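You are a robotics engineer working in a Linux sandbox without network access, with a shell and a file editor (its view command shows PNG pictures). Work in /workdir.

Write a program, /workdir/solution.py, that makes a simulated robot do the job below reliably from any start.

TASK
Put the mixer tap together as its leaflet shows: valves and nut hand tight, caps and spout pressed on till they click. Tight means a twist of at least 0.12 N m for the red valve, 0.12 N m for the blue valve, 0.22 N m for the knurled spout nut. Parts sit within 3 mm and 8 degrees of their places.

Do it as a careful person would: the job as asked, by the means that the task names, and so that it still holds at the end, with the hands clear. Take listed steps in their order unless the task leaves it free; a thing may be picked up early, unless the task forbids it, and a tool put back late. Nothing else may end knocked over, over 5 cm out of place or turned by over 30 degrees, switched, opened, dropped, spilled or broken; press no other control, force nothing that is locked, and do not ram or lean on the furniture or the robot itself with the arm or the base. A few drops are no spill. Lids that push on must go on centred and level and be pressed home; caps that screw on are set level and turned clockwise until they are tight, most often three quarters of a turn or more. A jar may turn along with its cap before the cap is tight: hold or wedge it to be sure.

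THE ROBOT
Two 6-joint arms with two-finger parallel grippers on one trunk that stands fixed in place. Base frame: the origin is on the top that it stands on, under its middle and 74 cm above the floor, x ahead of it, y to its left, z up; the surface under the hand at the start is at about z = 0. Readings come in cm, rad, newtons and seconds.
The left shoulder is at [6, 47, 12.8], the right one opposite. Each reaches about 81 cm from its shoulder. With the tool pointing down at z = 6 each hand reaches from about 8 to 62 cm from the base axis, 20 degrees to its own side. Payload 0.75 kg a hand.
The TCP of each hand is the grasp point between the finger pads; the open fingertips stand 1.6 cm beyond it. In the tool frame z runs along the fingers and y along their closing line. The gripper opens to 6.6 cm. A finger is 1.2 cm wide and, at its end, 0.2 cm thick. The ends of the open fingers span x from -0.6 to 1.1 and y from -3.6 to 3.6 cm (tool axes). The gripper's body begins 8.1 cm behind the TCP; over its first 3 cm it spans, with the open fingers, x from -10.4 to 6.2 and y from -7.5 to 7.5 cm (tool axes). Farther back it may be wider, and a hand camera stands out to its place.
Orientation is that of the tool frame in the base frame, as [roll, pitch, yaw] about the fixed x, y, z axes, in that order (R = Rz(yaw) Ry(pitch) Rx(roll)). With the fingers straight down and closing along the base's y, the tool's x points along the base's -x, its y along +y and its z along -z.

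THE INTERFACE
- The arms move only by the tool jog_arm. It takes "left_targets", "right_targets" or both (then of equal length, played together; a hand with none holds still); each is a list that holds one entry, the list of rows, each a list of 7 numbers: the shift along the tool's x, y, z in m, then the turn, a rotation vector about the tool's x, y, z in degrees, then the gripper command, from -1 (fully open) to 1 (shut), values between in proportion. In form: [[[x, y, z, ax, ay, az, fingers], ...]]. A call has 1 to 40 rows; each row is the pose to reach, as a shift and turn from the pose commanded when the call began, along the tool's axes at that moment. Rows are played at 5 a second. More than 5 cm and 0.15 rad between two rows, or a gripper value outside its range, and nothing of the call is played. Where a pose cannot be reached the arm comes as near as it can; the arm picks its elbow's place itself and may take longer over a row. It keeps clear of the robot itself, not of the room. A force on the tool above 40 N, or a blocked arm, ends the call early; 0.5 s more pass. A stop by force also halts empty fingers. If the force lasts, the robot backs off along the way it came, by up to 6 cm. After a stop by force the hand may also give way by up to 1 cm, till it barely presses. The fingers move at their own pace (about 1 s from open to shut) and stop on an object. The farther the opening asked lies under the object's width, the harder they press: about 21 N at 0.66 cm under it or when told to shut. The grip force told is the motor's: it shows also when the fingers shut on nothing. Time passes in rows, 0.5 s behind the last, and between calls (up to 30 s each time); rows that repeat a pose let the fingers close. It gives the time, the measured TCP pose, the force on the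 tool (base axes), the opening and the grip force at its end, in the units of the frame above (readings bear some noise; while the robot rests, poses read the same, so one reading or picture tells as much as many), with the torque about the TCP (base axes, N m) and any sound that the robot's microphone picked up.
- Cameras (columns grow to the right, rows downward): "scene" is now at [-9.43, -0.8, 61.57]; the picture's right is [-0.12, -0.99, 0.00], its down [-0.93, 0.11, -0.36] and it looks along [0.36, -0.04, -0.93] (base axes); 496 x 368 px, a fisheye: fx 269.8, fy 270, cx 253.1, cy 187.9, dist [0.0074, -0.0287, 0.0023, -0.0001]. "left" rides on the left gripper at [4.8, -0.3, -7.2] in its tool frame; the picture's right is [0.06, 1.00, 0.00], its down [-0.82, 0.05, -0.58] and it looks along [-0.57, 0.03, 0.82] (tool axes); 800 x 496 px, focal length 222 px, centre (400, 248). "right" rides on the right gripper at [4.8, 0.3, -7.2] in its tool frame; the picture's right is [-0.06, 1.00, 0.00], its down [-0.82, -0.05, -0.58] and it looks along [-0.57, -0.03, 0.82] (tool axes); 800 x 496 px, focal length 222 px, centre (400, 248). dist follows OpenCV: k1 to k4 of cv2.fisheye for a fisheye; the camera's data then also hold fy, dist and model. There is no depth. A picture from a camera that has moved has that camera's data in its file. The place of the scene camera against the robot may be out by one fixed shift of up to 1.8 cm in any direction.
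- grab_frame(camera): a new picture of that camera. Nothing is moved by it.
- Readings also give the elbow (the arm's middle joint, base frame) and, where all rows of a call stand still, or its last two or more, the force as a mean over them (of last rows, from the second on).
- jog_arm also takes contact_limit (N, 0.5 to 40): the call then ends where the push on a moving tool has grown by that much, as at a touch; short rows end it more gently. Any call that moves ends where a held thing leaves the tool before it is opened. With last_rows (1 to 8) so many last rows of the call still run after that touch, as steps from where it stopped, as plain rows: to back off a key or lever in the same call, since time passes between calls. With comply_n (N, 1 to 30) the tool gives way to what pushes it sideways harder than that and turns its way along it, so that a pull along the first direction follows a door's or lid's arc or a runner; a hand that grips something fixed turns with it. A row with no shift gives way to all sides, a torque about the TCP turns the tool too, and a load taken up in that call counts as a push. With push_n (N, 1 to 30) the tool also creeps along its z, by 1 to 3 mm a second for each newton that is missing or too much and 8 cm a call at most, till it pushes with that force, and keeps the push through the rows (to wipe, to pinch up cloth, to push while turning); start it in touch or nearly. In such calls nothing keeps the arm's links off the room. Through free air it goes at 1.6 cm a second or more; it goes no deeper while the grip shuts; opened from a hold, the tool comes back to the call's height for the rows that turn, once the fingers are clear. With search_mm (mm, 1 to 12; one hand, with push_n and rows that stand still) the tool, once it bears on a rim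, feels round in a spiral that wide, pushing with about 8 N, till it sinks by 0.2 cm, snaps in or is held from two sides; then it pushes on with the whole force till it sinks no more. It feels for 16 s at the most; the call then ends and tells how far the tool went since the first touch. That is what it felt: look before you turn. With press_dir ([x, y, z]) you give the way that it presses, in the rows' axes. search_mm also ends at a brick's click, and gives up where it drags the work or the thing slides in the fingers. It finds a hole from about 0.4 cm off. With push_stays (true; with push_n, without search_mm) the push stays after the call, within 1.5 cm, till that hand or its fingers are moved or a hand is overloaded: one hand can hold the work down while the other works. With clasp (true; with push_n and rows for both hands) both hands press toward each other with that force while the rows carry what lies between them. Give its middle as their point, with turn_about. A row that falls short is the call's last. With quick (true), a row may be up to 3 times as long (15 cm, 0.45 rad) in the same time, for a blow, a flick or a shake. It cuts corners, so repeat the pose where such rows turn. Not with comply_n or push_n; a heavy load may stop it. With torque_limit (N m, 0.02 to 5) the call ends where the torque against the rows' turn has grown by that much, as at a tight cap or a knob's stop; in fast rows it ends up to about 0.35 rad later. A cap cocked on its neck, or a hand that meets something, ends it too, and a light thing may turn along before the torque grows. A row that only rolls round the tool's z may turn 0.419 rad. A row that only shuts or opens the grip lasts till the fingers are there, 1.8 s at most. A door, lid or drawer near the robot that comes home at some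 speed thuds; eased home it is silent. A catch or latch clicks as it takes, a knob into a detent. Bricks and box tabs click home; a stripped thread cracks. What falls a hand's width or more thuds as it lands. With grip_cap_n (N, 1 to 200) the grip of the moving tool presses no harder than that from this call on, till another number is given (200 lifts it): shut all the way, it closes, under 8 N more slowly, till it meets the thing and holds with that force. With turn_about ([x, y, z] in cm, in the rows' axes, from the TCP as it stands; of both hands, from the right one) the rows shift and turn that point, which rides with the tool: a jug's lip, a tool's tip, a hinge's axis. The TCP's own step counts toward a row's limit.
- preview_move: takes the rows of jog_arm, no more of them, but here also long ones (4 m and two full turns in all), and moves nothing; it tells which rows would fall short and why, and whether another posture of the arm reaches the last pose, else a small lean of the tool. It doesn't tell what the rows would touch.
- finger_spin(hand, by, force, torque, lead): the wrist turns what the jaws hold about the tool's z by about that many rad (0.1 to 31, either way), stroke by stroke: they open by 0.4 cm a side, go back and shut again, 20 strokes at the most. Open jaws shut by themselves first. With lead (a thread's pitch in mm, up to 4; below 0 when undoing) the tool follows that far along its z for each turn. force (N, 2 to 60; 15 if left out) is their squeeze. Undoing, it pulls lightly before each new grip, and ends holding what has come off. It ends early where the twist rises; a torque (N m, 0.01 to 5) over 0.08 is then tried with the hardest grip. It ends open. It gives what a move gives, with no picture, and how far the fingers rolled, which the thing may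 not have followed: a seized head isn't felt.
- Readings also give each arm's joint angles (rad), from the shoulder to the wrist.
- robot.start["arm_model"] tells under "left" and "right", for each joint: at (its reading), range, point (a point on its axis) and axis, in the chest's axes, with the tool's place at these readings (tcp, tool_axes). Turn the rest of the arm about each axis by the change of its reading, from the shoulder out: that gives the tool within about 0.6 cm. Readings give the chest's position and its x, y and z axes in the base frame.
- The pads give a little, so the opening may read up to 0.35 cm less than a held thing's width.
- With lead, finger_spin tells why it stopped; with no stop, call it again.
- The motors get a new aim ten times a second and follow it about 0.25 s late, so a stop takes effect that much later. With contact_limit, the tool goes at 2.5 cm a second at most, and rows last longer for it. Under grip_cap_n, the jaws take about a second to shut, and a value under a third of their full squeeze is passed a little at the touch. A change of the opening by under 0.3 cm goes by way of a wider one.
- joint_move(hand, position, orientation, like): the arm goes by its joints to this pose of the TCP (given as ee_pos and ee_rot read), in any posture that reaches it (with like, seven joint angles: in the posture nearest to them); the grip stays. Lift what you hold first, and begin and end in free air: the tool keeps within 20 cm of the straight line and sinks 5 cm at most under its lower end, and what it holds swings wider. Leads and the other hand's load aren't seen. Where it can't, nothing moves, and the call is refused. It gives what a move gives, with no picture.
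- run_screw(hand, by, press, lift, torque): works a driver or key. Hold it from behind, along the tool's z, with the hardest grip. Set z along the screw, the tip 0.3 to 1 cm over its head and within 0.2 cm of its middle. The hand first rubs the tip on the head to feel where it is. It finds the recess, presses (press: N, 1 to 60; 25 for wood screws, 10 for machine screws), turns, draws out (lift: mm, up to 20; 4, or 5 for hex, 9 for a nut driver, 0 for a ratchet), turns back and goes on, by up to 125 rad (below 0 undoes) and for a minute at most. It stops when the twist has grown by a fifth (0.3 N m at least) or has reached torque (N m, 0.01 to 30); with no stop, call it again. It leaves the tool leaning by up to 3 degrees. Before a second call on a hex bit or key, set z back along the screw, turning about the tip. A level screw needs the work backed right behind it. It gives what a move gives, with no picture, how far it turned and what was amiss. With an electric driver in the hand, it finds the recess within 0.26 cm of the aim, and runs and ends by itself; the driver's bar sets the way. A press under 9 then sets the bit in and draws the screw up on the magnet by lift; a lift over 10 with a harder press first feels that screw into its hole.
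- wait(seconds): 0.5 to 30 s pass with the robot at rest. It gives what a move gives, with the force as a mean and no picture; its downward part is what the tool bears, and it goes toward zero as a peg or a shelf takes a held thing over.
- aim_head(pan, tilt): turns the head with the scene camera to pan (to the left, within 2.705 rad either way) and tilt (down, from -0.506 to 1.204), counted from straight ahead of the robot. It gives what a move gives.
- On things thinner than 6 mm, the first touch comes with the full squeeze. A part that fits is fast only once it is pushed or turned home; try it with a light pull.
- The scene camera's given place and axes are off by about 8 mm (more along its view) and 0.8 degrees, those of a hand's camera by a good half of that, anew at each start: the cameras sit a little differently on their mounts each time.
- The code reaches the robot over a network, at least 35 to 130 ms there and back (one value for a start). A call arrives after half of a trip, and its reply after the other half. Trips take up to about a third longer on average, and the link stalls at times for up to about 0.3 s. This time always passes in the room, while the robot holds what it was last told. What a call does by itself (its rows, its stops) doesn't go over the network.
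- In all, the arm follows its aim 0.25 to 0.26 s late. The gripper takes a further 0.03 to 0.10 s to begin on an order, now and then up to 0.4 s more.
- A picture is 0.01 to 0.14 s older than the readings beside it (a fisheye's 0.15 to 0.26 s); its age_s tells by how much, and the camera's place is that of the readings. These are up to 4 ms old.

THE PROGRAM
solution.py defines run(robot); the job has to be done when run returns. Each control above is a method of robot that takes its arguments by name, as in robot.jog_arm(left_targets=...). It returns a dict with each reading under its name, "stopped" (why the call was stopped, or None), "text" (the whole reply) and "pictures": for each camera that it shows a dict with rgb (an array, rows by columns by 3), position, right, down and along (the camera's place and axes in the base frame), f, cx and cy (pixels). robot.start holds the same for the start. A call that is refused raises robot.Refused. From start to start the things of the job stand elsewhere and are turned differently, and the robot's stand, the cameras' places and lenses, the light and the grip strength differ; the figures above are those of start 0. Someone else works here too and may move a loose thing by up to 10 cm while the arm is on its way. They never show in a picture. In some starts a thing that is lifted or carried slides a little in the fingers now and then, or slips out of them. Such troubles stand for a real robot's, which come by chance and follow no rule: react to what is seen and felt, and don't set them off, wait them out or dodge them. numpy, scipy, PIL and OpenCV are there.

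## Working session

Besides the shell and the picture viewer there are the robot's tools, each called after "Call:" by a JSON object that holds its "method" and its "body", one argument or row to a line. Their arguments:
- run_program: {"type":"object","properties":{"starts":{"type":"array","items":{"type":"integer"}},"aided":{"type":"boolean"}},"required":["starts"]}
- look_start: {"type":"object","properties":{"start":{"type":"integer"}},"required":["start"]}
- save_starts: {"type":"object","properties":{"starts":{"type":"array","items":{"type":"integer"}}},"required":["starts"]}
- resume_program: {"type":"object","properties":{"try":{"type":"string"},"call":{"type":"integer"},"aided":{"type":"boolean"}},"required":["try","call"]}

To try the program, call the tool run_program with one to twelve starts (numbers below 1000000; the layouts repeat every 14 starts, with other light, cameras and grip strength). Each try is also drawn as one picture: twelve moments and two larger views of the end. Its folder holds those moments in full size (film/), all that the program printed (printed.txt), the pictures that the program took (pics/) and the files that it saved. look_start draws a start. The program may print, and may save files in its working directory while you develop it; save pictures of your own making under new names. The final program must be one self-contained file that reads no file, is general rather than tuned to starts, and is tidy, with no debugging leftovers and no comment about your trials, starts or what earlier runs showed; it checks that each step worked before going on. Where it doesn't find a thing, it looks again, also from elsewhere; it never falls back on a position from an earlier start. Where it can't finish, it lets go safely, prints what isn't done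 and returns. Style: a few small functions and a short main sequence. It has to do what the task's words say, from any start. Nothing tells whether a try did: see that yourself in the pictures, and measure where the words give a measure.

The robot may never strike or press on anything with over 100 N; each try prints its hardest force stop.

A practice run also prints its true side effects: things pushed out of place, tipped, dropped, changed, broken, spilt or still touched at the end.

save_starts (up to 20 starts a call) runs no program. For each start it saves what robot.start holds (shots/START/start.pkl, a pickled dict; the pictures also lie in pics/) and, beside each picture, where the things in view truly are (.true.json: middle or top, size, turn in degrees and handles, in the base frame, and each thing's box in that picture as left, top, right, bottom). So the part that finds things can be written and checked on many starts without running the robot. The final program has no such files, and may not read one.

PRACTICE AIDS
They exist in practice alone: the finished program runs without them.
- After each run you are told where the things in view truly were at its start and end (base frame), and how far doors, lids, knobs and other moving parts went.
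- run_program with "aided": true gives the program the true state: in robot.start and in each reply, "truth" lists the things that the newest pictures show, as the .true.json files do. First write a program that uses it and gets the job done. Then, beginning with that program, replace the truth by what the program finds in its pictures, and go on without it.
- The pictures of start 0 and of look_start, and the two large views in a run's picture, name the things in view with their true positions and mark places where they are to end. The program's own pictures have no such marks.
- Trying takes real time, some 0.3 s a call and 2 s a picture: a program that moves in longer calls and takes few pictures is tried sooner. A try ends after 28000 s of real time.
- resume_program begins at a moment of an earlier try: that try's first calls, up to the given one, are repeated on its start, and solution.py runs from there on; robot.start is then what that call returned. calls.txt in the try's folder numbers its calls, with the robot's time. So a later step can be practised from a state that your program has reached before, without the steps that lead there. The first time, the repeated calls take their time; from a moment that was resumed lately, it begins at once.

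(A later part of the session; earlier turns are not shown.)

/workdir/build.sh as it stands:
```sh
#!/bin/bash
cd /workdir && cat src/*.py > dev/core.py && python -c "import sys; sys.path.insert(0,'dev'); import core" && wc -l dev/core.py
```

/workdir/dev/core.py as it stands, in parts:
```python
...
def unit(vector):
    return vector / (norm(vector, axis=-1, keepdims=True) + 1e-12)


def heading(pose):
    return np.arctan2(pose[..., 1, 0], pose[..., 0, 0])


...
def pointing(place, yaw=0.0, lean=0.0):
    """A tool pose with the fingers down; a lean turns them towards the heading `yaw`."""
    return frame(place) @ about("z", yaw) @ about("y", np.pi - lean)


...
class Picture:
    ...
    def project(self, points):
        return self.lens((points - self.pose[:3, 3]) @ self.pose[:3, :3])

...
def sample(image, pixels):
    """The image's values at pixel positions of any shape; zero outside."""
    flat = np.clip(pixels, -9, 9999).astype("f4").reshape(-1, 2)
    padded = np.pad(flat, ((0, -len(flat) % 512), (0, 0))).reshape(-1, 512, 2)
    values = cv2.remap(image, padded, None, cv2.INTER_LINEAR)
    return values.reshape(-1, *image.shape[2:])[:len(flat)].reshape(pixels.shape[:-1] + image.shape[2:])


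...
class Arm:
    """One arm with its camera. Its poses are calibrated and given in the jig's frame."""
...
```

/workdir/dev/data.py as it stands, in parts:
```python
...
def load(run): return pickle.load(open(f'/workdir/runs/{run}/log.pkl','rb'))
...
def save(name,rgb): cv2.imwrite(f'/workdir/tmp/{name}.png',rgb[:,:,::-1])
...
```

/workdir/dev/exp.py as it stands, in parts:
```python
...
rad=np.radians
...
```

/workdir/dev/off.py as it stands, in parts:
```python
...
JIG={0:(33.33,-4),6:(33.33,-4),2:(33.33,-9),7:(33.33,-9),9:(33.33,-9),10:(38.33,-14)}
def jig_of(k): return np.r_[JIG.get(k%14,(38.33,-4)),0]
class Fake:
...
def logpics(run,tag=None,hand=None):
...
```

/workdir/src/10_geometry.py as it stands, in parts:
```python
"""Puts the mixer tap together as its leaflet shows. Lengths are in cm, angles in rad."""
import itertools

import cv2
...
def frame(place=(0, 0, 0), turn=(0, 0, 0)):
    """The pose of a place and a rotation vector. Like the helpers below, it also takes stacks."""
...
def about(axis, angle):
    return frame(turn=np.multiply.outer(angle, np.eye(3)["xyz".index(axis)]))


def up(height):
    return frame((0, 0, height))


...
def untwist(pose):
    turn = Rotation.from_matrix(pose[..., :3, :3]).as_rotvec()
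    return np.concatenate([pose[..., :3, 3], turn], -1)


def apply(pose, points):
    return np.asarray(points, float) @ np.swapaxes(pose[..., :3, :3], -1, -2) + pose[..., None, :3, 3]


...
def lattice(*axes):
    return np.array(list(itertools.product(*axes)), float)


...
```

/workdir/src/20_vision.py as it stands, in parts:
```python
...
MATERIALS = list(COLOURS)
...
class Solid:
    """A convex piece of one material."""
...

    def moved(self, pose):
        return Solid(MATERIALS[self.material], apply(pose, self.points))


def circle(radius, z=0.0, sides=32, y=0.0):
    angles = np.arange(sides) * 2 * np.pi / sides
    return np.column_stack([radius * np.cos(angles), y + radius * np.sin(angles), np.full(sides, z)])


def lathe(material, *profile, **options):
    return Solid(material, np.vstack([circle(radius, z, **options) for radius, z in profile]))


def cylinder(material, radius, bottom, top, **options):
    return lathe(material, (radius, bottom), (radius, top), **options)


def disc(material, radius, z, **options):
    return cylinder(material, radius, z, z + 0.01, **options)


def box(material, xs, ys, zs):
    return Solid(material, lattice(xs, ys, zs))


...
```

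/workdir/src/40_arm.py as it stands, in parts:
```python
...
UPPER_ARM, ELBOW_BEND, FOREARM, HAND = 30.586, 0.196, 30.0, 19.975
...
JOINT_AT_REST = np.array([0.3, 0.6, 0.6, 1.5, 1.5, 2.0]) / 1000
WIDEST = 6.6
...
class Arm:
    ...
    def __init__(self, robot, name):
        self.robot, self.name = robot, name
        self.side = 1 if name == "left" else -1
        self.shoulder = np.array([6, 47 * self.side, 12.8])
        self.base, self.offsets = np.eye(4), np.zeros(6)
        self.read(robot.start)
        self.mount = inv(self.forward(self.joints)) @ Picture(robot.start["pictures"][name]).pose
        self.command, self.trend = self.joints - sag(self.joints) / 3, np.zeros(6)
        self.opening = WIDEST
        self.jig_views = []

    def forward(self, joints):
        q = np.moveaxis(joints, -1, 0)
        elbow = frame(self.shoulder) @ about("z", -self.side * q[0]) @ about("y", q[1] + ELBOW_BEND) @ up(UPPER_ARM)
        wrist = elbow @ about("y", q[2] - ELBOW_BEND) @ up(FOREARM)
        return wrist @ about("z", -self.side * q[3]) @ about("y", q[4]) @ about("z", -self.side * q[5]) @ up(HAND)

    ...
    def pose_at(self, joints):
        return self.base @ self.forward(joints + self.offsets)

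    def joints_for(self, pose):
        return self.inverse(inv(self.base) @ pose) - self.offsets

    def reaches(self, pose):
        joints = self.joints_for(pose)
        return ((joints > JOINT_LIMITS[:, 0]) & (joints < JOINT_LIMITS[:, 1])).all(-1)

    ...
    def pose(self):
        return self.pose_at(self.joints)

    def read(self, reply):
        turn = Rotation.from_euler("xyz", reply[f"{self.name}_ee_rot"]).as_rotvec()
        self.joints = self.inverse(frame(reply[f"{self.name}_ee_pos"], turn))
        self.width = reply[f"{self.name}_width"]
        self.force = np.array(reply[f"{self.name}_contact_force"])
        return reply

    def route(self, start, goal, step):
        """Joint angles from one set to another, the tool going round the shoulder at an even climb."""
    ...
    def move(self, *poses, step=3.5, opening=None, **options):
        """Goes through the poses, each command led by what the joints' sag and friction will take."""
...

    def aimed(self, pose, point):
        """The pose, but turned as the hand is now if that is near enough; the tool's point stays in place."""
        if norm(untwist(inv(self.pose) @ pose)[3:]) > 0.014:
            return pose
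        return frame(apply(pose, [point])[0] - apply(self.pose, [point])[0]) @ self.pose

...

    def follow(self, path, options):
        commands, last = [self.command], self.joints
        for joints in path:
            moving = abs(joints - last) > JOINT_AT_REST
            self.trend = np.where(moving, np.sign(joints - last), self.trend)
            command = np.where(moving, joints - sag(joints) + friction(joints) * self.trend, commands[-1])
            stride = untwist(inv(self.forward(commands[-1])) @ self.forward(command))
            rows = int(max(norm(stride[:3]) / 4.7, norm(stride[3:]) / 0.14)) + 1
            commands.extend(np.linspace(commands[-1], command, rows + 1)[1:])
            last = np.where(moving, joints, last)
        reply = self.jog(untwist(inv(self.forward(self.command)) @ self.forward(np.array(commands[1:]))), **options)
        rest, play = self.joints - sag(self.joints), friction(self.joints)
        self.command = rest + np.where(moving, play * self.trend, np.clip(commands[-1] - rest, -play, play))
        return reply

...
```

View /workdir/tmp/a.png

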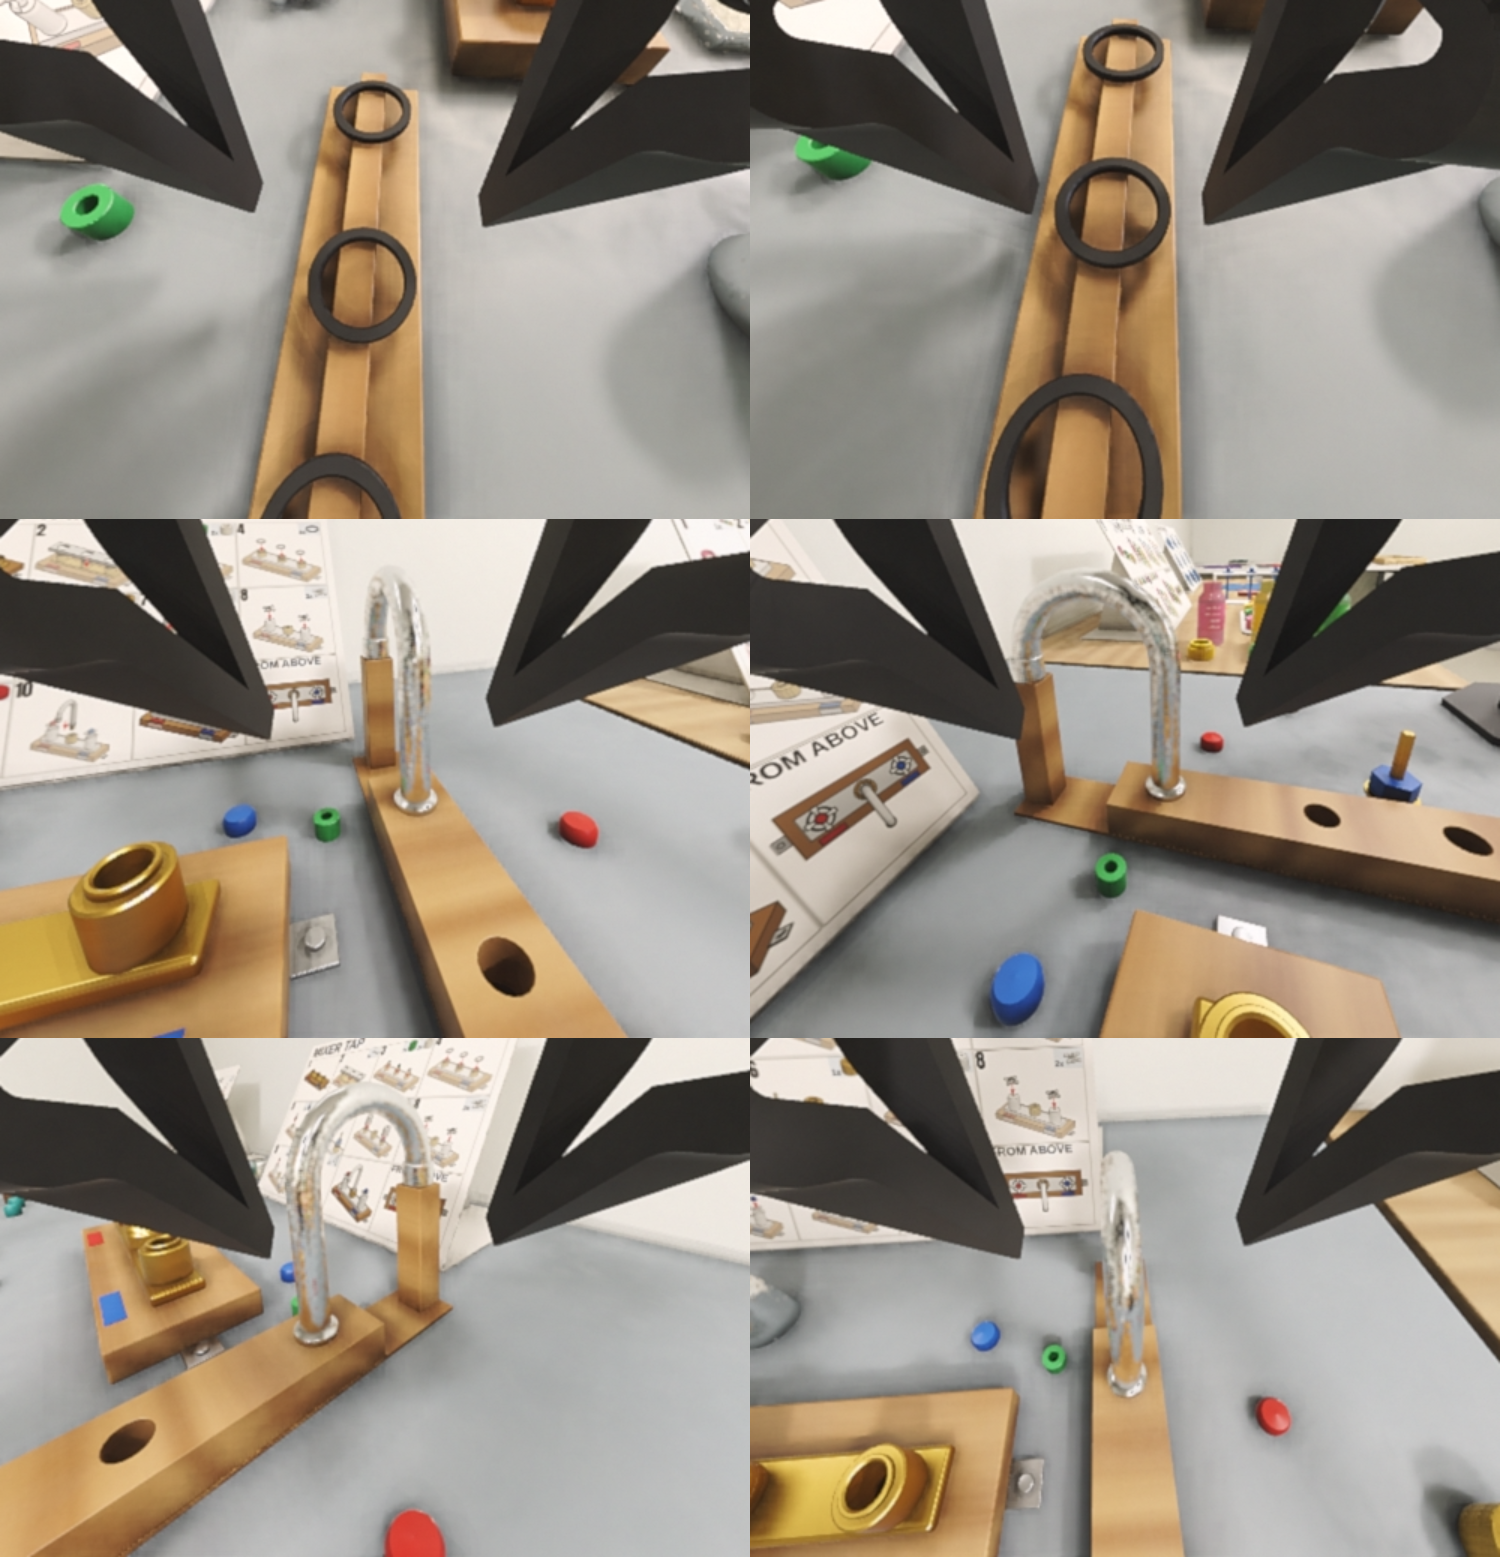

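```bash
cd /workdir && cat >> dev/off.py <<'E'
def calibrated(run,tag='survey'):
    L=load(run); P=logpics(run,tag); A={}
    for d in L['arms']:
        a=C.Arm.__new__(C.Arm); vars(a).update(d); A[a.name]=a
    for p in P: p.arm=A[p.hand]; p.pose=p.arm.pose_at(p.joints)@p.arm.mount
    return P,A,L
def ticks(im,x0,x1,y0,y1,k,step=2):
    for x in range(int(x0)+1,int(x1)+1):
        if x%step==0: cv2.line(im,(0,int((x1-x)*k)),(6,int((x1-x)*k)),(255,0,255),1); cv2.putText(im,str(x),(8,int((x1-x)*k)+3),0,.35,(255,0,255))
    for y in range(int(y0)+1,int(y1)+1):
        if y%step==0: cv2.line(im,(int((y1-y)*k),0),(int((y1-y)*k),6),(255,0,255),1); cv2.putText(im,str(y),(int((y1-y)*k)-9,16),0,.35,(255,0,255))
    return im
def ortho(P,z,x0,x1,y0,y1,k=20,step=2):
    X,Y=np.meshgrid(np.arange(x1,x0,-1/k),np.arange(y1,y0,-1/k),indexing='ij'); G=np.stack([X,Y,X*0+z],-1); S=0; W=1e-9
    for p in P:
        u=p.project(G); d=G-p.pose[:3,3]; w=C.sample(p.free,u)*(d[...,2]**2/(d**2).sum(-1)**2*400)**3; S=S+C.sample(p.rgb,u)*w[...,None]; W=W+w
    return ticks((S/W[...,None]).astype('u1'),x0,x1,y0,y1,k,step)
E
cat > dev/t.py <<'E'
from off import *
P,A,L=calibrated('010_start2')
R=[p for p in P if p.hand=='right']; Lf=[p for p in P if p.hand=='left']
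a=[ortho(R,z,-20,20,-30,-14,22) for z in (0.3,2.9)]+[ortho(Lf,z,-5,35,14,36,22) for z in (0.3,1.5)]
save('a',np.hstack(a))
E
python dev/t.py
```

```text
(no output)
```

View /workdir/tmp/a.png

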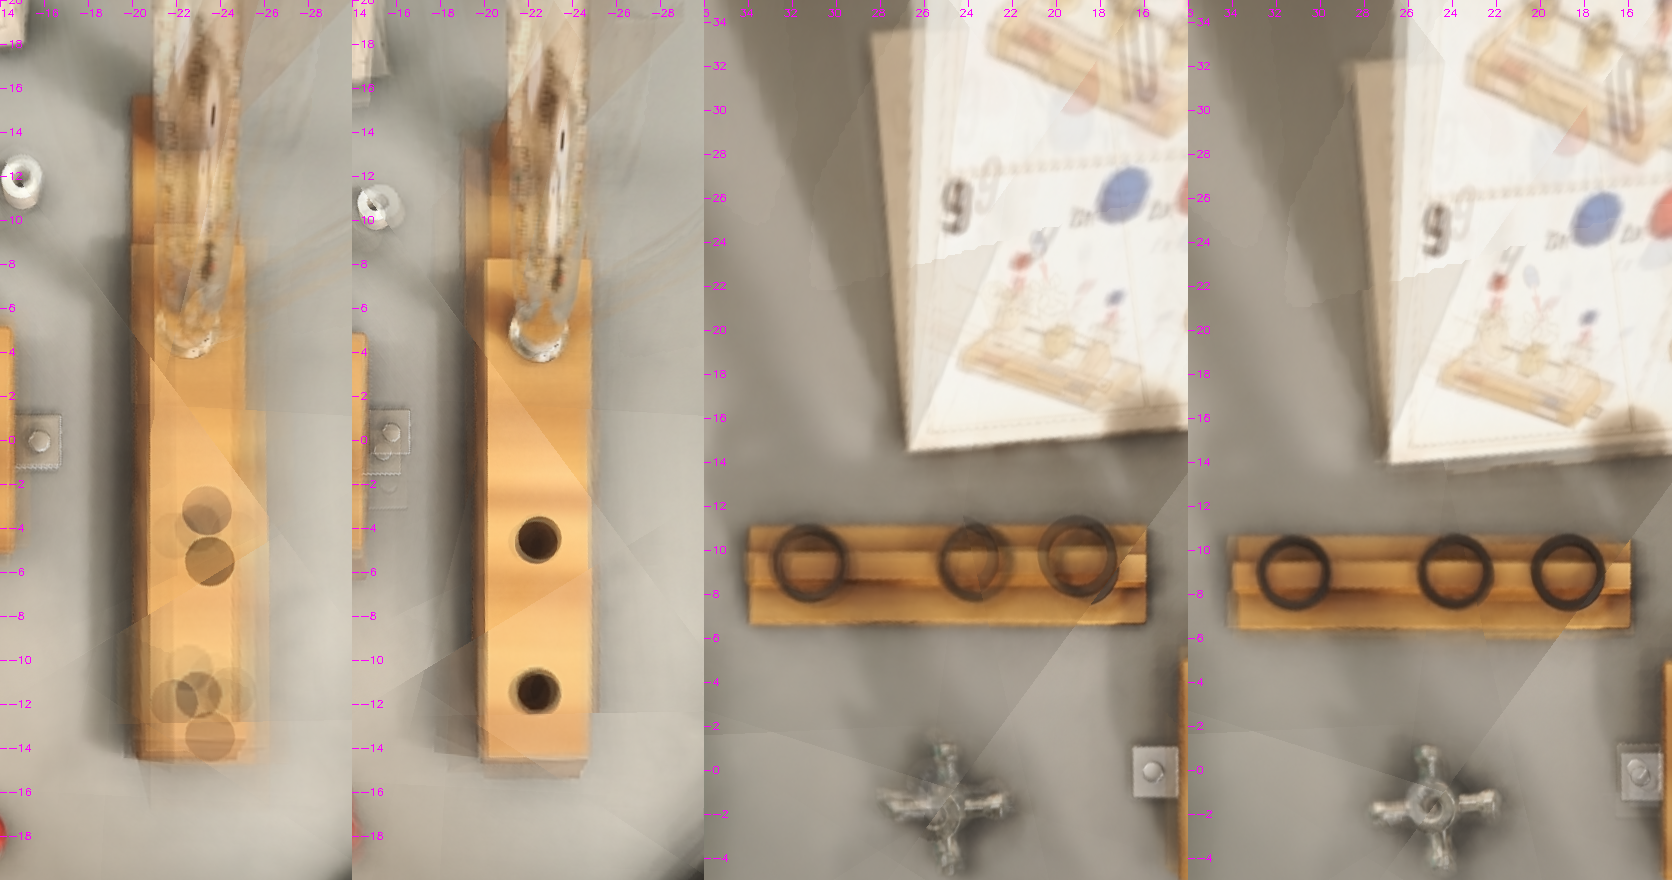

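```bash
cd /workdir
cat > src/30_models.py <<'E'

# ---------------------------------------------------------------- the shapes of things

PORT_SPACING, BOARD_TOP, BAR_TOP, SHOULDER, LIP = 9.0, 2.4, 3.33, 5.84, 6.21
LEFT, MIDDLE, RIGHT = PORT_SPACING, 0.0, -PORT_SPACING
PLATE_TOP, STEM_TOP = 3.7, 11.35
TIP_MIDDLE, TIP_END, PAD = 0.33, 1.6, np.array([0.27, 0, 1.1])


def tube(material, radius, bend, angles, pose):
    """A tube bent round the y axis of the pose."""
    sections = apply(pose @ about("y", angles) @ frame((-bend, 0, 0)), circle(radius, sides=12))
    return [Solid(material, np.vstack(pair)) for pair in zip(sections, sections[1:])]


def port(y):
    return [cylinder("brass", 1.69, BAR_TOP, SHOULDER, y=y), disc("rim", 1.69, SHOULDER, y=y),
            cylinder("brass", 1.18, SHOULDER, LIP, y=y), disc("bore", 0.93, LIP, y=y)]


def valve(colour):
    return [cylinder(colour, 0.83, 0, 0.35), cylinder("brass", 0.85, 0.35, 1.48), cylinder("brass", 1.55, 1.48, 1.77),
            cylinder(colour, 1.4, 1.77, 3.14, sides=6), cylinder("brass", 0.39, 3.14, 6.6, sides=16)]


def bush(colour):
    return [cylinder(colour, 0.85, 0, 1.4), disc("bore", 0.4, 1.4)]


def cap(colour):
    return [lathe(colour, (1.1, 0), (1.1, 0.63), (0.93, 1.13), (0.29, 1.25))]


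def spokes():
    pieces = cylinder("chrome", 0.38, 1, 2.16, sides=12), cylinder("chrome", 0.5, 2.16, 2.9, sides=12)
    return [piece.moved(up(1.08) @ about("z", quarter * np.pi / 2) @ about("y", np.pi / 2))
            for quarter in range(4) for piece in pieces]


def fingers(width, length=3.1):
    """The two fingers in the tool's frame, from their tips back to that length."""
    tip = np.array([(0.49, 0, 0), (-0.49, 0, 0), (0.49, 0.15, 0), (-0.49, 0.15, 0)])
    slopes = np.array([(0.81, 0.34, -3.1), (-1.17, 0.34, -3.1), (0.6, 1.41, -3.1), (-1.17, 1.41, -3.1)]) / 3.1
    points = np.vstack([tip, tip + slopes * length]) + (TIP_MIDDLE, width / 2, TIP_END)
    return [Solid("black", points * (1, side, 1)) for side in (-1, 1)]


def knuckles(width):
    points = lattice((-2, 2.5), (1.6, 3.5), (-3.5, -5.5)) + (0, width / 2, 0)
    return [Solid("black", points * (1, side, 1)) for side in (-1, 1)]


def hand_balls(width):
    """Balls (x, y, z, radius) that fill the hand, in the tool's frame."""
    rise = np.array([0.15, 0.6, 1.2, 2, 3, 4.4, 6.2])
    radius = 0.1 + 0.24 * rise
    rows = [np.column_stack([x, side * (width / 2 + radius), TIP_END - rise, radius])
            for side in (-1, 1) for x in (radius - 0.16 - 0.38 * rise, 0.82 + 0.19 * rise - radius)]
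    rail = [(0, y, -10, 2.2) for y in (-5.6, -3, 3, 5.6)]
    housing = [(x, 0, -11, 3) for x in (-7.8, -4, 0, 3.4)]
    return np.vstack([*rows, *rail, *housing, (4.8, 0, -8.2, 1.6), (0, 0, -15.5, 4.5), (0, 0, -20, 4.5)])


ALL_ROUND = np.radians(np.arange(0, 360, 15))


class Kind:
    """A sort of part, with its foot at the origin.

    It is held `grip` above its foot, where it is `width` wide, from one of the `headings`. On the tap it
    first meets its place with its foot at `entry`, is let go at `release` and ends at `seat`.
    A `keyed` part has to end in line with the jig.
    """

    def __init__(self, name, solids, grip=0, width=0, entry=0, release=0, seat=0, headings=ALL_ROUND, keyed=False):
        self.name, self.solids, self.grip, self.width = name, solids, grip, width
        self.entry, self.release, self.seat, self.headings, self.keyed = entry, release, seat, np.array(headings), keyed
        points = np.vstack([solid.points for solid in solids])
        self.radius, self.height = norm(points[:, :2], axis=1).max(), points[:, 2].max()
        spans = [np.linspace(low, high, int((high - low) / 2.5) + 2) for low, high in zip(points.min(0), points.max(0))]
        self.balls = lattice(*spans, [0.3])
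        self.opening = width + 1.8
        self.round = headings is ALL_ROUND


JIG = [box("wood", (-5.03, 4.8), (-14.33, 14.33), (0, BOARD_TOP)),
       box("red", (-4.64, -3.36), (6.6, 11.38), (BOARD_TOP, BOARD_TOP + 0.02)),
       box("blue", (-4.64, -3.36), (-11.38, -6.6), (BOARD_TOP, BOARD_TOP + 0.02)),
       box("brass", (-1.76, 1.76), (-11.37, 11.37), (BOARD_TOP, BAR_TOP)),
       *port(LEFT), *port(MIDDLE), *port(RIGHT)]
RACK = Kind("ring rack", [box("wood", (-2.2, 2.2), (-9, 9), (0, 0.35)), box("wood", (-0.6, 0.6), (-9, 9), (0, 1.5))])
STAND = Kind("spout stand", [box("wood", (-19.35, 3.25), (-2.4, 2.4), (0, 2.9)), box("wood", (3.25, 11.5), (-2.4, 2.4), (0, 0.3)),
                             box("wood", (8.7, 10.7), (-1, 1), (0, 10.2)),
                             *[disc("bore", 1, 2.9).moved(frame((x, 0, 0))) for x in (-9.45, -16.45)]])

PLATE = Kind("cover plate", [box("chrome", (-2.6, 2.6), (-12.25, 12.25), (0, 1.29)),
                             box("rim", (-2.6, 2.6), (-12.25, 12.25), (1.29, 1.3)),
                             *[disc("chrome", 1.8, 1.3, y=y) for y in (LEFT, MIDDLE, RIGHT)]],
             0.85, 5.2, 4.7, BOARD_TOP, BOARD_TOP, headings=(-np.pi / 2, np.pi / 2), keyed=True)
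SEAT = Kind("valve seat", bush("white"), 1.3, 1.7, LIP, 5.6, 3.35)
LIMITER = Kind("flow limiter", bush("green"), 1.3, 1.7, LIP, 5.6, 3.35)
RING = Kind("seal ring", tube("black", 0.2, 1.52, np.linspace(0, 2 * np.pi, 17), up(0.2) @ about("x", np.pi / 2)),
            0.35, 3.4, LIP, SHOULDER, SHOULDER)
RED_VALVE, BLUE_VALVE = (Kind(f"{colour} valve", valve(colour), 2.65, 2.5, LIP, 4.75, 4.75, headings=np.arange(6) * np.pi / 3)
                         for colour in ("red", "blue"))
NUT = Kind("spout nut", [lathe("brass", (2.08, 0), (2.2, 0.15), (2.2, 2.89)), lathe("rim", (2.2, 2.89), (1.71, 3.2)),
                         disc("bore", 0.94, 3.2)], 1.8, 4.4, SHOULDER, PLATE_TOP, PLATE_TOP)
SHROUD = Kind("valve shroud", [lathe("chrome", (2.2, 0), (1.95, 4.7)), lathe("rim", (1.95, 4.7), (1.47, 5)), disc("chrome", 0.49, 5)],
              3.0, 4.2, 6.55, PLATE_TOP, PLATE_TOP)
HANDLE = Kind("cross handle", [cylinder("chrome", 1.09, 0, 1.99), disc("rim", 1.09, 1.99), disc("chrome", 0.5, 2), *spokes()],
              1.0, 2.5, STEM_TOP, 8.7, 8.7, headings=(np.arange(4) + 0.5) * np.pi / 2, keyed=True)
RED_CAP, BLUE_CAP = (Kind(f"{colour} index cap", cap(colour), 0.7, 2.2, STEM_TOP, 10.7, 10.7) for colour in ("red", "blue"))
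SPOUT = Kind("spout", [cylinder("chrome", 0.85, 0, 2.3), cylinder("rim", 1.35, 2.3, 2.6), cylinder("chrome", 0.94, 2.6, 11.2),
                       *tube("chrome", 0.94, 4.85, np.linspace(0, np.pi, 9), frame((4.85, 0, 11.2))),
                       cylinder("chrome", 0.94, 9.6, 11.2).moved(frame((9.7, 0, 0)))],
             11.0, 1.9, 6.9, 4.6, 4.6, headings=[0], keyed=True)


class Part:
    def __init__(self, kind, pose):
        self.kind, self.fitted = kind, False
        self.put(pose)

    def put(self, pose):
        self.pose, self.solids = pose, [solid.moved(pose) for solid in self.kind.solids]

E
python - <<'E'
import re
s=open('/workdir/src/20_vision.py').read()
s=s.replace('''    def moved(self, pose):
        return Solid(MATERIALS[self.material], apply(pose, self.points))
''','''    def moved(self, pose):
        solid = copy.copy(self)
        solid.points, solid.planes, solid.middle = apply(pose, self.points), self.planes @ inv(pose), apply(pose, [self.middle])[0]
        return solid
''')
open('/workdir/src/20_vision.py','w').write(s)
s=open('/workdir/src/10_geometry.py').read()
s=s.replace("import itertools\n","import copy\nimport itertools\n")
open('/workdir/src/10_geometry.py','w').write(s)
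s=open('/workdir/src/40_arm.py').read()
a=s.index('    def aimed('); b=s.index('    def follow(')
s=s[:a]+'''    def settle(self, pose, **options):
        """A slow move that waits till the joints have caught up."""
        path = self.route(self.joints, self.joints_for(pose), 0.8)
        return self.follow([*path, path[-1]], options)

    def steer(self, pose, point):
        """The change of the shoulder's lift and of the wrist that puts the tool's point where the pose has it."""
        def misses(change):
            reached = self.pose_at(self.joints + np.insert(change, (0, 1), 0))
            return np.r_[(apply(reached, [point]) - apply(pose, [point]))[0], 10 * untwist(reached @ inv(pose))[5]]
        return np.insert(least_squares(misses, np.zeros(4), method="lm").x, (0, 1), 0)

    def land(self, pose, point, beyond, **options):
        """Lowers the tool's point onto its place in the pose and a little beyond.

        The joints stick, so the wrist alone trims the aim and the shoulder alone makes the last stretch.
        """
        goal = self.joints_for(pose)
        down = np.eye(6)[1] / norm((inv(self.base) @ pose)[:2, 3] - self.shoulder[:2])
        self.settle(self.pose_at(goal - 1.8 * down))
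        self.settle(self.pose_at(goal - 0.7 * down))
        for _ in range(3):
            change = self.steer(pose, point) * (0, 0, 0, 1, 1, 1)
            if (abs(change) <= JOINT_AT_REST).all():
                break
            self.follow([self.joints + change] * 2, {})
        change = self.steer(pose, point) * np.eye(6)[1] + beyond * down
        return self.follow(np.linspace(self.joints, self.joints + change, 8)[1:], options)

    def balls(self, joints, width, load=()):
        """Balls that fill the hand, its load and the forearm at these joint angles."""
        local, poses = np.vstack([hand_balls(width), *load]), self.pose_at(joints)
        elbow = (self.base @ self.elbow(joints + self.offsets))[..., None, :3, 3]
        forearm = elbow + np.linspace(0, 0.85, 6)[:, None] * (apply(poses, [(0, 0, -HAND)]) - elbow)
        return np.concatenate([apply(poses, local[:, :3]), forearm], -2), np.r_[local[:, 3], np.full(6, 3.5)]

'''+s[b:]
s=s.replace('''    def forward(self, joints):
        q = np.moveaxis(joints, -1, 0)
        elbow = frame(self.shoulder) @ about("z", -self.side * q[0]) @ about("y", q[1] + ELBOW_BEND) @ up(UPPER_ARM)
        wrist = elbow @ about("y", q[2] - ELBOW_BEND) @ up(FOREARM)
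''','''    def elbow(self, joints):
        turned = about("z", -self.side * joints[..., 0]) @ about("y", joints[..., 1] + ELBOW_BEND)
        return frame(self.shoulder) @ turned @ up(UPPER_ARM)

    def forward(self, joints):
        q = np.moveaxis(joints, -1, 0)
        wrist = self.elbow(joints) @ about("y", q[2] - ELBOW_BEND) @ up(FOREARM)
''')
s=s.replace('''        self.command = rest + np.where(moving, play * self.trend, np.clip(commands[-1] - rest, -play, play))
''','''        moved = abs(last - first) > 0
        self.command = rest + np.where(moved, play * self.trend, np.clip(commands[-1] - rest, -play, play))
''').replace("commands, last = [self.command], self.joints\n","commands, first, last = [self.command], self.joints, self.joints\n")
open('/workdir/src/40_arm.py','w').write(s)
E
grep -n "def follow" -A18 src/40_arm.py
```

```text
140:    def follow(self, path, options):
141-        commands, first, last = [self.command], self.joints, self.joints
142-        for joints in path:
143-            moving = abs(joints - last) > JOINT_AT_REST
144-            self.trend = np.where(moving, np.sign(joints - last), self.trend)
145-            command = np.where(moving, joints - sag(joints) + friction(joints) * self.trend, commands[-1])
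146-            stride = untwist(inv(self.forward(commands[-1])) @ self.forward(command))
147-            rows = int(max(norm(stride[:3]) / 4.7, norm(stride[3:]) / 0.14)) + 1
148-            commands.extend(np.linspace(commands[-1], command, rows + 1)[1:])
149-            last = np.where(moving, joints, last)
150-        reply = self.jog(untwist(inv(self.forward(self.command)) @ self.forward(np.array(commands[1:]))), **options)
151-        rest, play = self.joints - sag(self.joints), friction(self.joints)
152-        moved = abs(last - first) > 0
153-        self.command = rest + np.where(moved, play * self.trend, np.clip(commands[-1] - rest, -play, play))
154-        return reply
155-
156-    def jog(self, twists, **options):
157-        grip = 1 - 2 * self.opening / WIDEST
158-        rows = [[*row[:3] / 100, *np.degrees(row[3:]), grip] for row in np.array(twists, float)]
```

```bash
cd /workdir && cat > src/60_planning.py <<'E'

# ---------------------------------------------------------------- planning

def clearance(solids, centres, radii, far=4.0):
    """How far each ball is from the nearest solid, up to `far`."""
    flat, gaps = centres.reshape(-1, 3), np.broadcast_to(far + radii, centres.shape[:-1]).flatten()
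    for solid in solids:
        near = np.flatnonzero((flat[:, 2] < solid.points[:, 2].max() + gaps) & (norm(flat - solid.middle, axis=1) < solid.radius + gaps))
        gaps[near] = np.minimum(gaps[near], (flat[near] @ solid.planes[:, :3].T + solid.planes[:, 3]).max(1))
    return gaps.reshape(centres.shape[:-1]) - radii


def crowding(arm, poses, width, solids, load=()):
    """A cost for each pose, which grows as the hand nears the solids; infinite out of reach."""
    gaps = clearance(solids, *arm.balls(arm.joints_for(poses), width, load), far=2.0)
    costs = (0.1 * np.maximum(1.5 - gaps, 0) ** 2 + 10 * np.maximum(0.2 - gaps, 0)).sum(-1)
    return np.where(arm.reaches(poses), costs, np.inf)


def grip_pose(kind, pose, yaw, lean):
    return pointing(apply(pose, [(0, 0, kind.grip)])[..., 0, :], yaw, lean) @ frame(-PAD)


def lookout(pose, rise, aside=2.5):
    """A pose above and ahead of the given one, from which the fingers do not hide its place."""
    return frame(unit(pose[..., :3, 0] * (1, 1, 0)) * -aside + (0, 0, rise)) @ pose


def best_yaw(arm, kind, pose, yaws, lean, rise, solids):
    """The cost and the yaw of the best way to hold a part at this pose."""
    poses = grip_pose(kind, pose, np.asarray(yaws), lean)
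    joints = arm.joints_for(poses)
    costs = 0.1 * joints[:, 5] ** 2 + 0.1 / np.maximum(joints[:, 2] - 0.4, 0.01) ** 2 + 10 * lean ** 2
    costs += np.where(arm.reaches(up(rise + 1.5) @ poses), 0, np.inf)
    for tool in poses, lookout(poses, rise):
        costs[costs < np.inf] += crowding(arm, tool[costs < np.inf], kind.opening, solids) if costs.min() < np.inf else 0
    return costs.min(), yaws[costs.argmin()]


class Leg:
    """How one arm takes a part and sets it down: with one lean, at the heading and the yaw that suit each end."""

    def __init__(self, arm, part, goal, lean, solids, on_tap):
        kind, self.arm, self.lean = part.kind, arm, lean
        taking, yaw = best_yaw(arm, kind, part.pose, heading(part.pose) + kind.headings, lean, rise_over(kind), solids)
        yaws = heading(goal) + kind.headings if kind.keyed and on_tap else ALL_ROUND
        rise = kind.entry - goal[2, 3] + 1.5 if on_tap else 2
        setting, last_yaw = best_yaw(arm, kind, goal, yaws, lean, rise, solids) if taking < np.inf else (0, 0)
        self.cost, self.heading = taking + setting, yaw - heading(part.pose)
        self.goal = frame(goal[:3, 3]) @ about("z", last_yaw - self.heading)


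def rise_over(kind):
    """How far above its grip the hand is clear of a part."""
    return min(kind.height - kind.grip, 6.2) + 1.5


def best_leg(bench, part, goal, on_tap, arms=None):
    solids = bench.obstacles(part)
    leans = np.radians((0, 10, 18, 26, -10, -20))
    return min((Leg(arm, part, goal, lean, solids, on_tap) for arm in arms or bench.arms for lean in leans), key=lambda leg: leg.cost)


def free_spot(bench, part, shared):
    """An open place on the table; a shared one lies in reach of both arms."""
    spots = lattice(np.arange(-30, -8), np.arange(-25, 26), [0])
    room = clearance(bench.obstacles(part), spots + (0, 0, 0.3), 0.0, far=part.kind.radius + 5)
    spans = np.array([norm(spots[:, :2] - apply(arm.base, [arm.shoulder])[0, :2], axis=1) for arm in bench.arms])
    stretch = np.maximum((spans.max(0) if shared else spans.min(0)) - 53, 0)
    return frame(spots[np.argmax(room - 0.4 * stretch - 0.02 * norm(spots, axis=1))])


def raised(arm, pose, height):
    """The pose lifted to that height, and drawn towards the shoulder as far as the arm's reach demands."""
    inward = unit((apply(arm.base, [arm.shoulder])[0] - pose[:3, 3]) * (1, 1, 0))
    poses = frame(np.arange(0, 15, 0.5)[:, None] * inward + (0, 0, max(height - pose[2, 3], 0))) @ pose
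    return poses[arm.reaches(poses).argmax()]


def travel(bench, arm, goal, held=None, hold=None, **options):
    """Moves the hand to the goal, over everything that is in its way."""
    for other in bench.arms:
        if other is not arm and not other.parked:
            park(bench, other)
    solids = bench.obstacles(held)
    load = [np.column_stack([apply(hold, held.kind.balls[:, :3]), held.kind.balls[:, 3]])] if held else ()
    routes = []
    for height in max(arm.pose[2, 3], goal[2, 3]) + np.arange(0, 24, 2):
        corners = [raised(arm, arm.pose, height), raised(arm, goal, height)]
        path = np.vstack([arm.joints_for(corners[0]), arm.route(*arm.joints_for(np.array(corners)), 2.0)])
        gap = clearance(solids, *arm.balls(path, max(arm.width, arm.opening), load)).min()
        routes.append((min(gap, 2.0) - 0.01 * height, corners))
        if gap > 2.0:
            break
    arm.parked = False
    return arm.move(*max(routes, key=lambda route: route[0])[1], goal, **options)


def park(bench, arm):
    arm.parked = True
    travel(bench, arm, arm.base @ pointing((25, 38 * arm.side, 28), -0.4 * arm.side), opening=WIDEST)
    arm.parked = True

E
sed -i 's/        self.opening = WIDEST$/        self.opening, self.parked = WIDEST, True/' src/40_arm.py
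./build.sh
cat > dev/aid.py <<'E'
"""dev only: a bench filled from the saved truth"""
from exp import *
KINDS={'cover plate':PLATE,'valve seat':SEAT,'flow limiter':LIMITER,'seal ring':RING,'red valve':RED_VALVE,'blue valve':BLUE_VALVE,'knurled spout nut':NUT,'valve shroud':SHROUD,'cross handle':HANDLE,'red index cap':RED_CAP,'blue index cap':BLUE_CAP,'swan neck spout':SPOUT}
def true_pose(t,jig):
    k=KINDS[t['name']]; c=np.array(t['centre'])-jig; yaw=rad(t['yaw'])
    if k is PLATE: yaw+=np.pi/2
    T=frame([*c[:2],t['foot_top_z'][0]],[0,0,yaw])
    if k is SPOUT: T=T@about('z',-np.pi/2)@frame((-4.65,0,0))
    return T
def true_parts(k):
    jig=np.r_[JIG_AT.get(k%14,(38.33,-4)),0]; T=pickle.load(open(f'/workdir/tmp/truth{k%14}.pkl','rb'))
    P=[Part(KINDS[n],true_pose(t,jig)) for (n,c),t in T.items() if n in KINDS]
    if not any(p.kind is SPOUT for p in P): P.append(Part(SPOUT,frame((4.95,-22.5,.6))))
    return P,jig
def fixtures(jig):
    B=frame(-jig)
    S=[*Part(RACK,frame((8.9,25,0))).solids,*Part(STAND,frame((4.95,-22.5,0))).solids]
    S+=[cylinder('black',6.5,0,8).moved(B),cylinder('black',3,0,60).moved(B),*[cylinder('black',10,0,3,y=y).moved(frame((6,0,0))@B) for y in (47,-47)]]
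    S+=[Solid('white',lattice([15,34],[-16,24],[0]).tolist()+lattice([30],[-16,24],[26]).tolist()),box('green',(28,41),(30,39),(0,8.5)).moved(B),box('green',(18,50),(42,60),(0,13)).moved(B)]
    return S
class Bench:
    def __init__(s,arms,k):
        s.arms=arms; s.parts,jig=true_parts(k); s.fixtures=fixtures(jig)
    def obstacles(s,without=None): return [*C.JIG,*s.fixtures,*[x for p in s.parts if p is not without for x in p.solids]]
E
sed -i 's/^JIG={/JIG_AT={/; s/np.r_\[JIG.get/np.r_[JIG_AT.get/' dev/harness.py
cat > dev/t.py <<'E'
from aid import *
from off import load
import time
STEPS=[(PLATE,0),(SEAT,-9),(SEAT,9),(LIMITER,0),(RING,-9),(RING,0),(RING,9),(RED_VALVE,9),(BLUE_VALVE,-9),(NUT,0),(SHROUD,-9),(SHROUD,9),(HANDLE,-9),(HANDLE,9),(RED_CAP,9),(BLUE_CAP,-9),(SPOUT,0)]
for k in range(14):
    arms=[]
    for h in('left','right'):
        a=Arm.__new__(Arm); a.name=h; a.side=1 if h=='left' else -1; a.shoulder=np.array([6,47*a.side,12.8]); a.offsets=np.zeros(6); a.base=frame(-np.r_[JIG_AT.get(k,(38.33,-4)),0]); arms.append(a)
    b=Bench(arms,k); out=[]; t0=time.time()
    for kind,y in STEPS:
        P=[p for p in b.parts if p.kind is kind and not p.fitted]
        if not P: continue
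        goal=frame((0,y,kind.release),(0,0,np.pi*(kind is SPOUT)))
        leg,p=min(((best_leg(b,p,goal,True),p) for p in P),key=lambda e:e[0].cost); s=kind.name.split()[-1][:3]+':'
        if leg.cost>60:
            spot=free_spot(b,p,True); l1,p=min(((best_leg(b,p,spot,False),p) for p in P),key=lambda e:e[0].cost); s+='(%.0f)%s%.0f/%.0f>'%(leg.cost,l1.arm.name[0],np.degrees(l1.lean),l1.cost); p.put(l1.goal); leg=best_leg(b,p,goal,True)
        out.append(s+'%s%.0f/%.0f'%(leg.arm.name[0],np.degrees(leg.lean),leg.cost)); p.put(frame((0,y,kind.seat))@about('z',heading(leg.goal))); p.fitted=True
    print(k,*out,'%.1fs'%(time.time()-t0))
E
python dev/t.py
```

```text
780 dev/core.py
0 pla:r0/1 sea:r0/1 sea:r-10/3 lim:r0/1 rin:(inf)l0/0>r0/1 rin:l10/2 rin:l0/1 val:l0/1 val:r-10/56 nut:r0/0 shr:(inf)l0/0>r0/0 shr:l0/0 han:r10/1 han:l0/1 cap:r-10/3 cap:r0/0 spo:r0/1 4.6s
1 pla:r0/1 sea:(inf)l10/1>r0/1 sea:l-20/8 lim:l18/4 rin:(inf)l0/0>r0/1 rin:l18/3 rin:l0/1 val:l18/2 val:r-20/4 nut:r0/0 shr:(inf)l0/0>r0/0 shr:l0/0 han:r-10/2 han:l0/1 cap:r-20/4 cap:r0/1 spo:r-10/2 4.4s
2 pla:r0/1 sea:r0/1 sea:r0/2 lim:r0/1 rin:(inf)l0/0>r0/1 rin:l-20/4 rin:l0/1 val:r0/1 val:r0/0 nut:r0/0 shr:r0/0 shr:l0/0 han:r26/5 han:l0/1 cap:r0/1 cap:r0/0 spo:r0/1 3.9s
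3 pla:r0/1 sea:r-20/5 sea:l-20/13 rin:(inf)l0/0>r0/1 rin:l18/3 val:r18/3 val:r0/0 nut:r0/0 shr:r0/0 shr:l0/0 han:(inf)l0/0>r0/0 han:l0/1 cap:r-20/4 cap:r0/1 spo:r-10/2 2.8s
4 pla:r0/1 sea:r0/1 sea:r18/5 lim:l18/3 rin:(inf)l0/0>r0/1 rin:l-10/3 rin:l0/1 val:r18/3 val:r0/0 nut:r0/0 shr:r0/0 shr:l0/0 han:(inf)l0/0>r0/0 han:l-20/3 cap:r-20/4 cap:r0/0 spo:r-10/2 4.0s
5 pla:r0/1 sea:r26/6 sea:l0/3 lim:l-10/4 rin:(inf)l0/0>r0/1 rin:l18/3 rin:l0/1 val:l0/1 val:r-20/8 nut:r0/0 shr:(inf)l0/0>r0/0 shr:l0/0 han:r-20/5 han:l-10/2 cap:r-20/4 cap:r0/0 spo:r-10/2 3.9s
6 pla:r-20/26 sea:r0/2 sea:(113)l-20/112>l0/1 lim:l10/2 rin:(inf)l0/0>r0/1 rin:l10/2 rin:l0/1 val:r-10/2 val:r0/1 nut:r0/0 shr:r0/0 shr:l0/0 han:r0/1 han:l0/0 cap:r-10/3 cap:r0/1 spo:r0/1 4.3s
7 pla:r0/1 sea:r0/1 sea:r0/1 lim:r-20/57 rin:(inf)l0/0>r0/1 rin:l-20/4 rin:l0/1 val:r0/1 val:r0/0 nut:r0/0 shr:r0/0 shr:l0/0 han:r0/0 han:l0/1 cap:r0/1 cap:r0/0 spo:r0/1 4.1s
8 pla:r0/1 sea:r0/1 sea:l-10/3 lim:r-10/2 rin:(inf)l0/0>r0/1 rin:l18/3 rin:l0/1 val:r18/3 val:r0/1 nut:r0/0 shr:(inf)l18/2>r0/0 shr:l-20/4 han:r18/3 han:l-10/2 cap:r-20/4 cap:r0/1 spo:r-10/2 3.6s
9 pla:r0/1 sea:r10/2 sea:r0/3 lim:r-20/22 rin:(inf)l0/0>r0/1 rin:l-20/4 rin:l0/1 val:r0/1 val:r0/0 nut:r0/0 shr:r0/0 shr:l0/0 han:r10/1 han:l0/1 cap:r0/1 cap:r0/0 spo:r0/1 3.6s
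10 pla:r0/1 sea:r0/3 sea:l-20/12 lim:r0/1 rin:r26/5 rin:(inf)l0/0>r0/1 rin:l18/3 val:r0/1 val:r0/0 nut:r0/0 shr:r0/0 shr:r10/1 han:r0/0 han:l-20/4 cap:r0/1 cap:r0/2 spo:r0/1 3.4s
11 pla:r0/1 sea:r0/2 lim:(123)l-20/122>r0/1 rin:(inf)l0/0>r0/1 rin:l18/3 rin:l0/1 val:r18/3 val:r0/1 nut:r0/0 shr:(inf)l0/0>r0/0 shr:l0/0 han:r0/1 han:(143)l-20/143>l0/1 cap:r-20/4 cap:r0/1 spo:r-10/2 4.2s
12 pla:r0/1 sea:r-10/3 sea:l18/3 lim:r0/1 rin:(inf)l0/0>r0/1 rin:l-10/3 rin:l0/1 val:l0/1 val:r0/0 nut:r0/0 shr:r0/1 shr:l0/0 han:(inf)l0/0>r0/0 han:l0/1 cap:r-20/4 cap:r0/0 spo:r-10/2 3.9s
13 pla:r0/1 sea:r0/1 sea:l-10/3 lim:l18/3 rin:(inf)l0/0>r0/1 rin:l18/3 rin:l0/1 val:r18/3 val:r0/0 nut:r0/0 shr:r0/0 shr:l0/0 han:r-10/2 han:l0/1 cap:r-20/4 cap:r0/0 spo:r-10/2 3.5s
```

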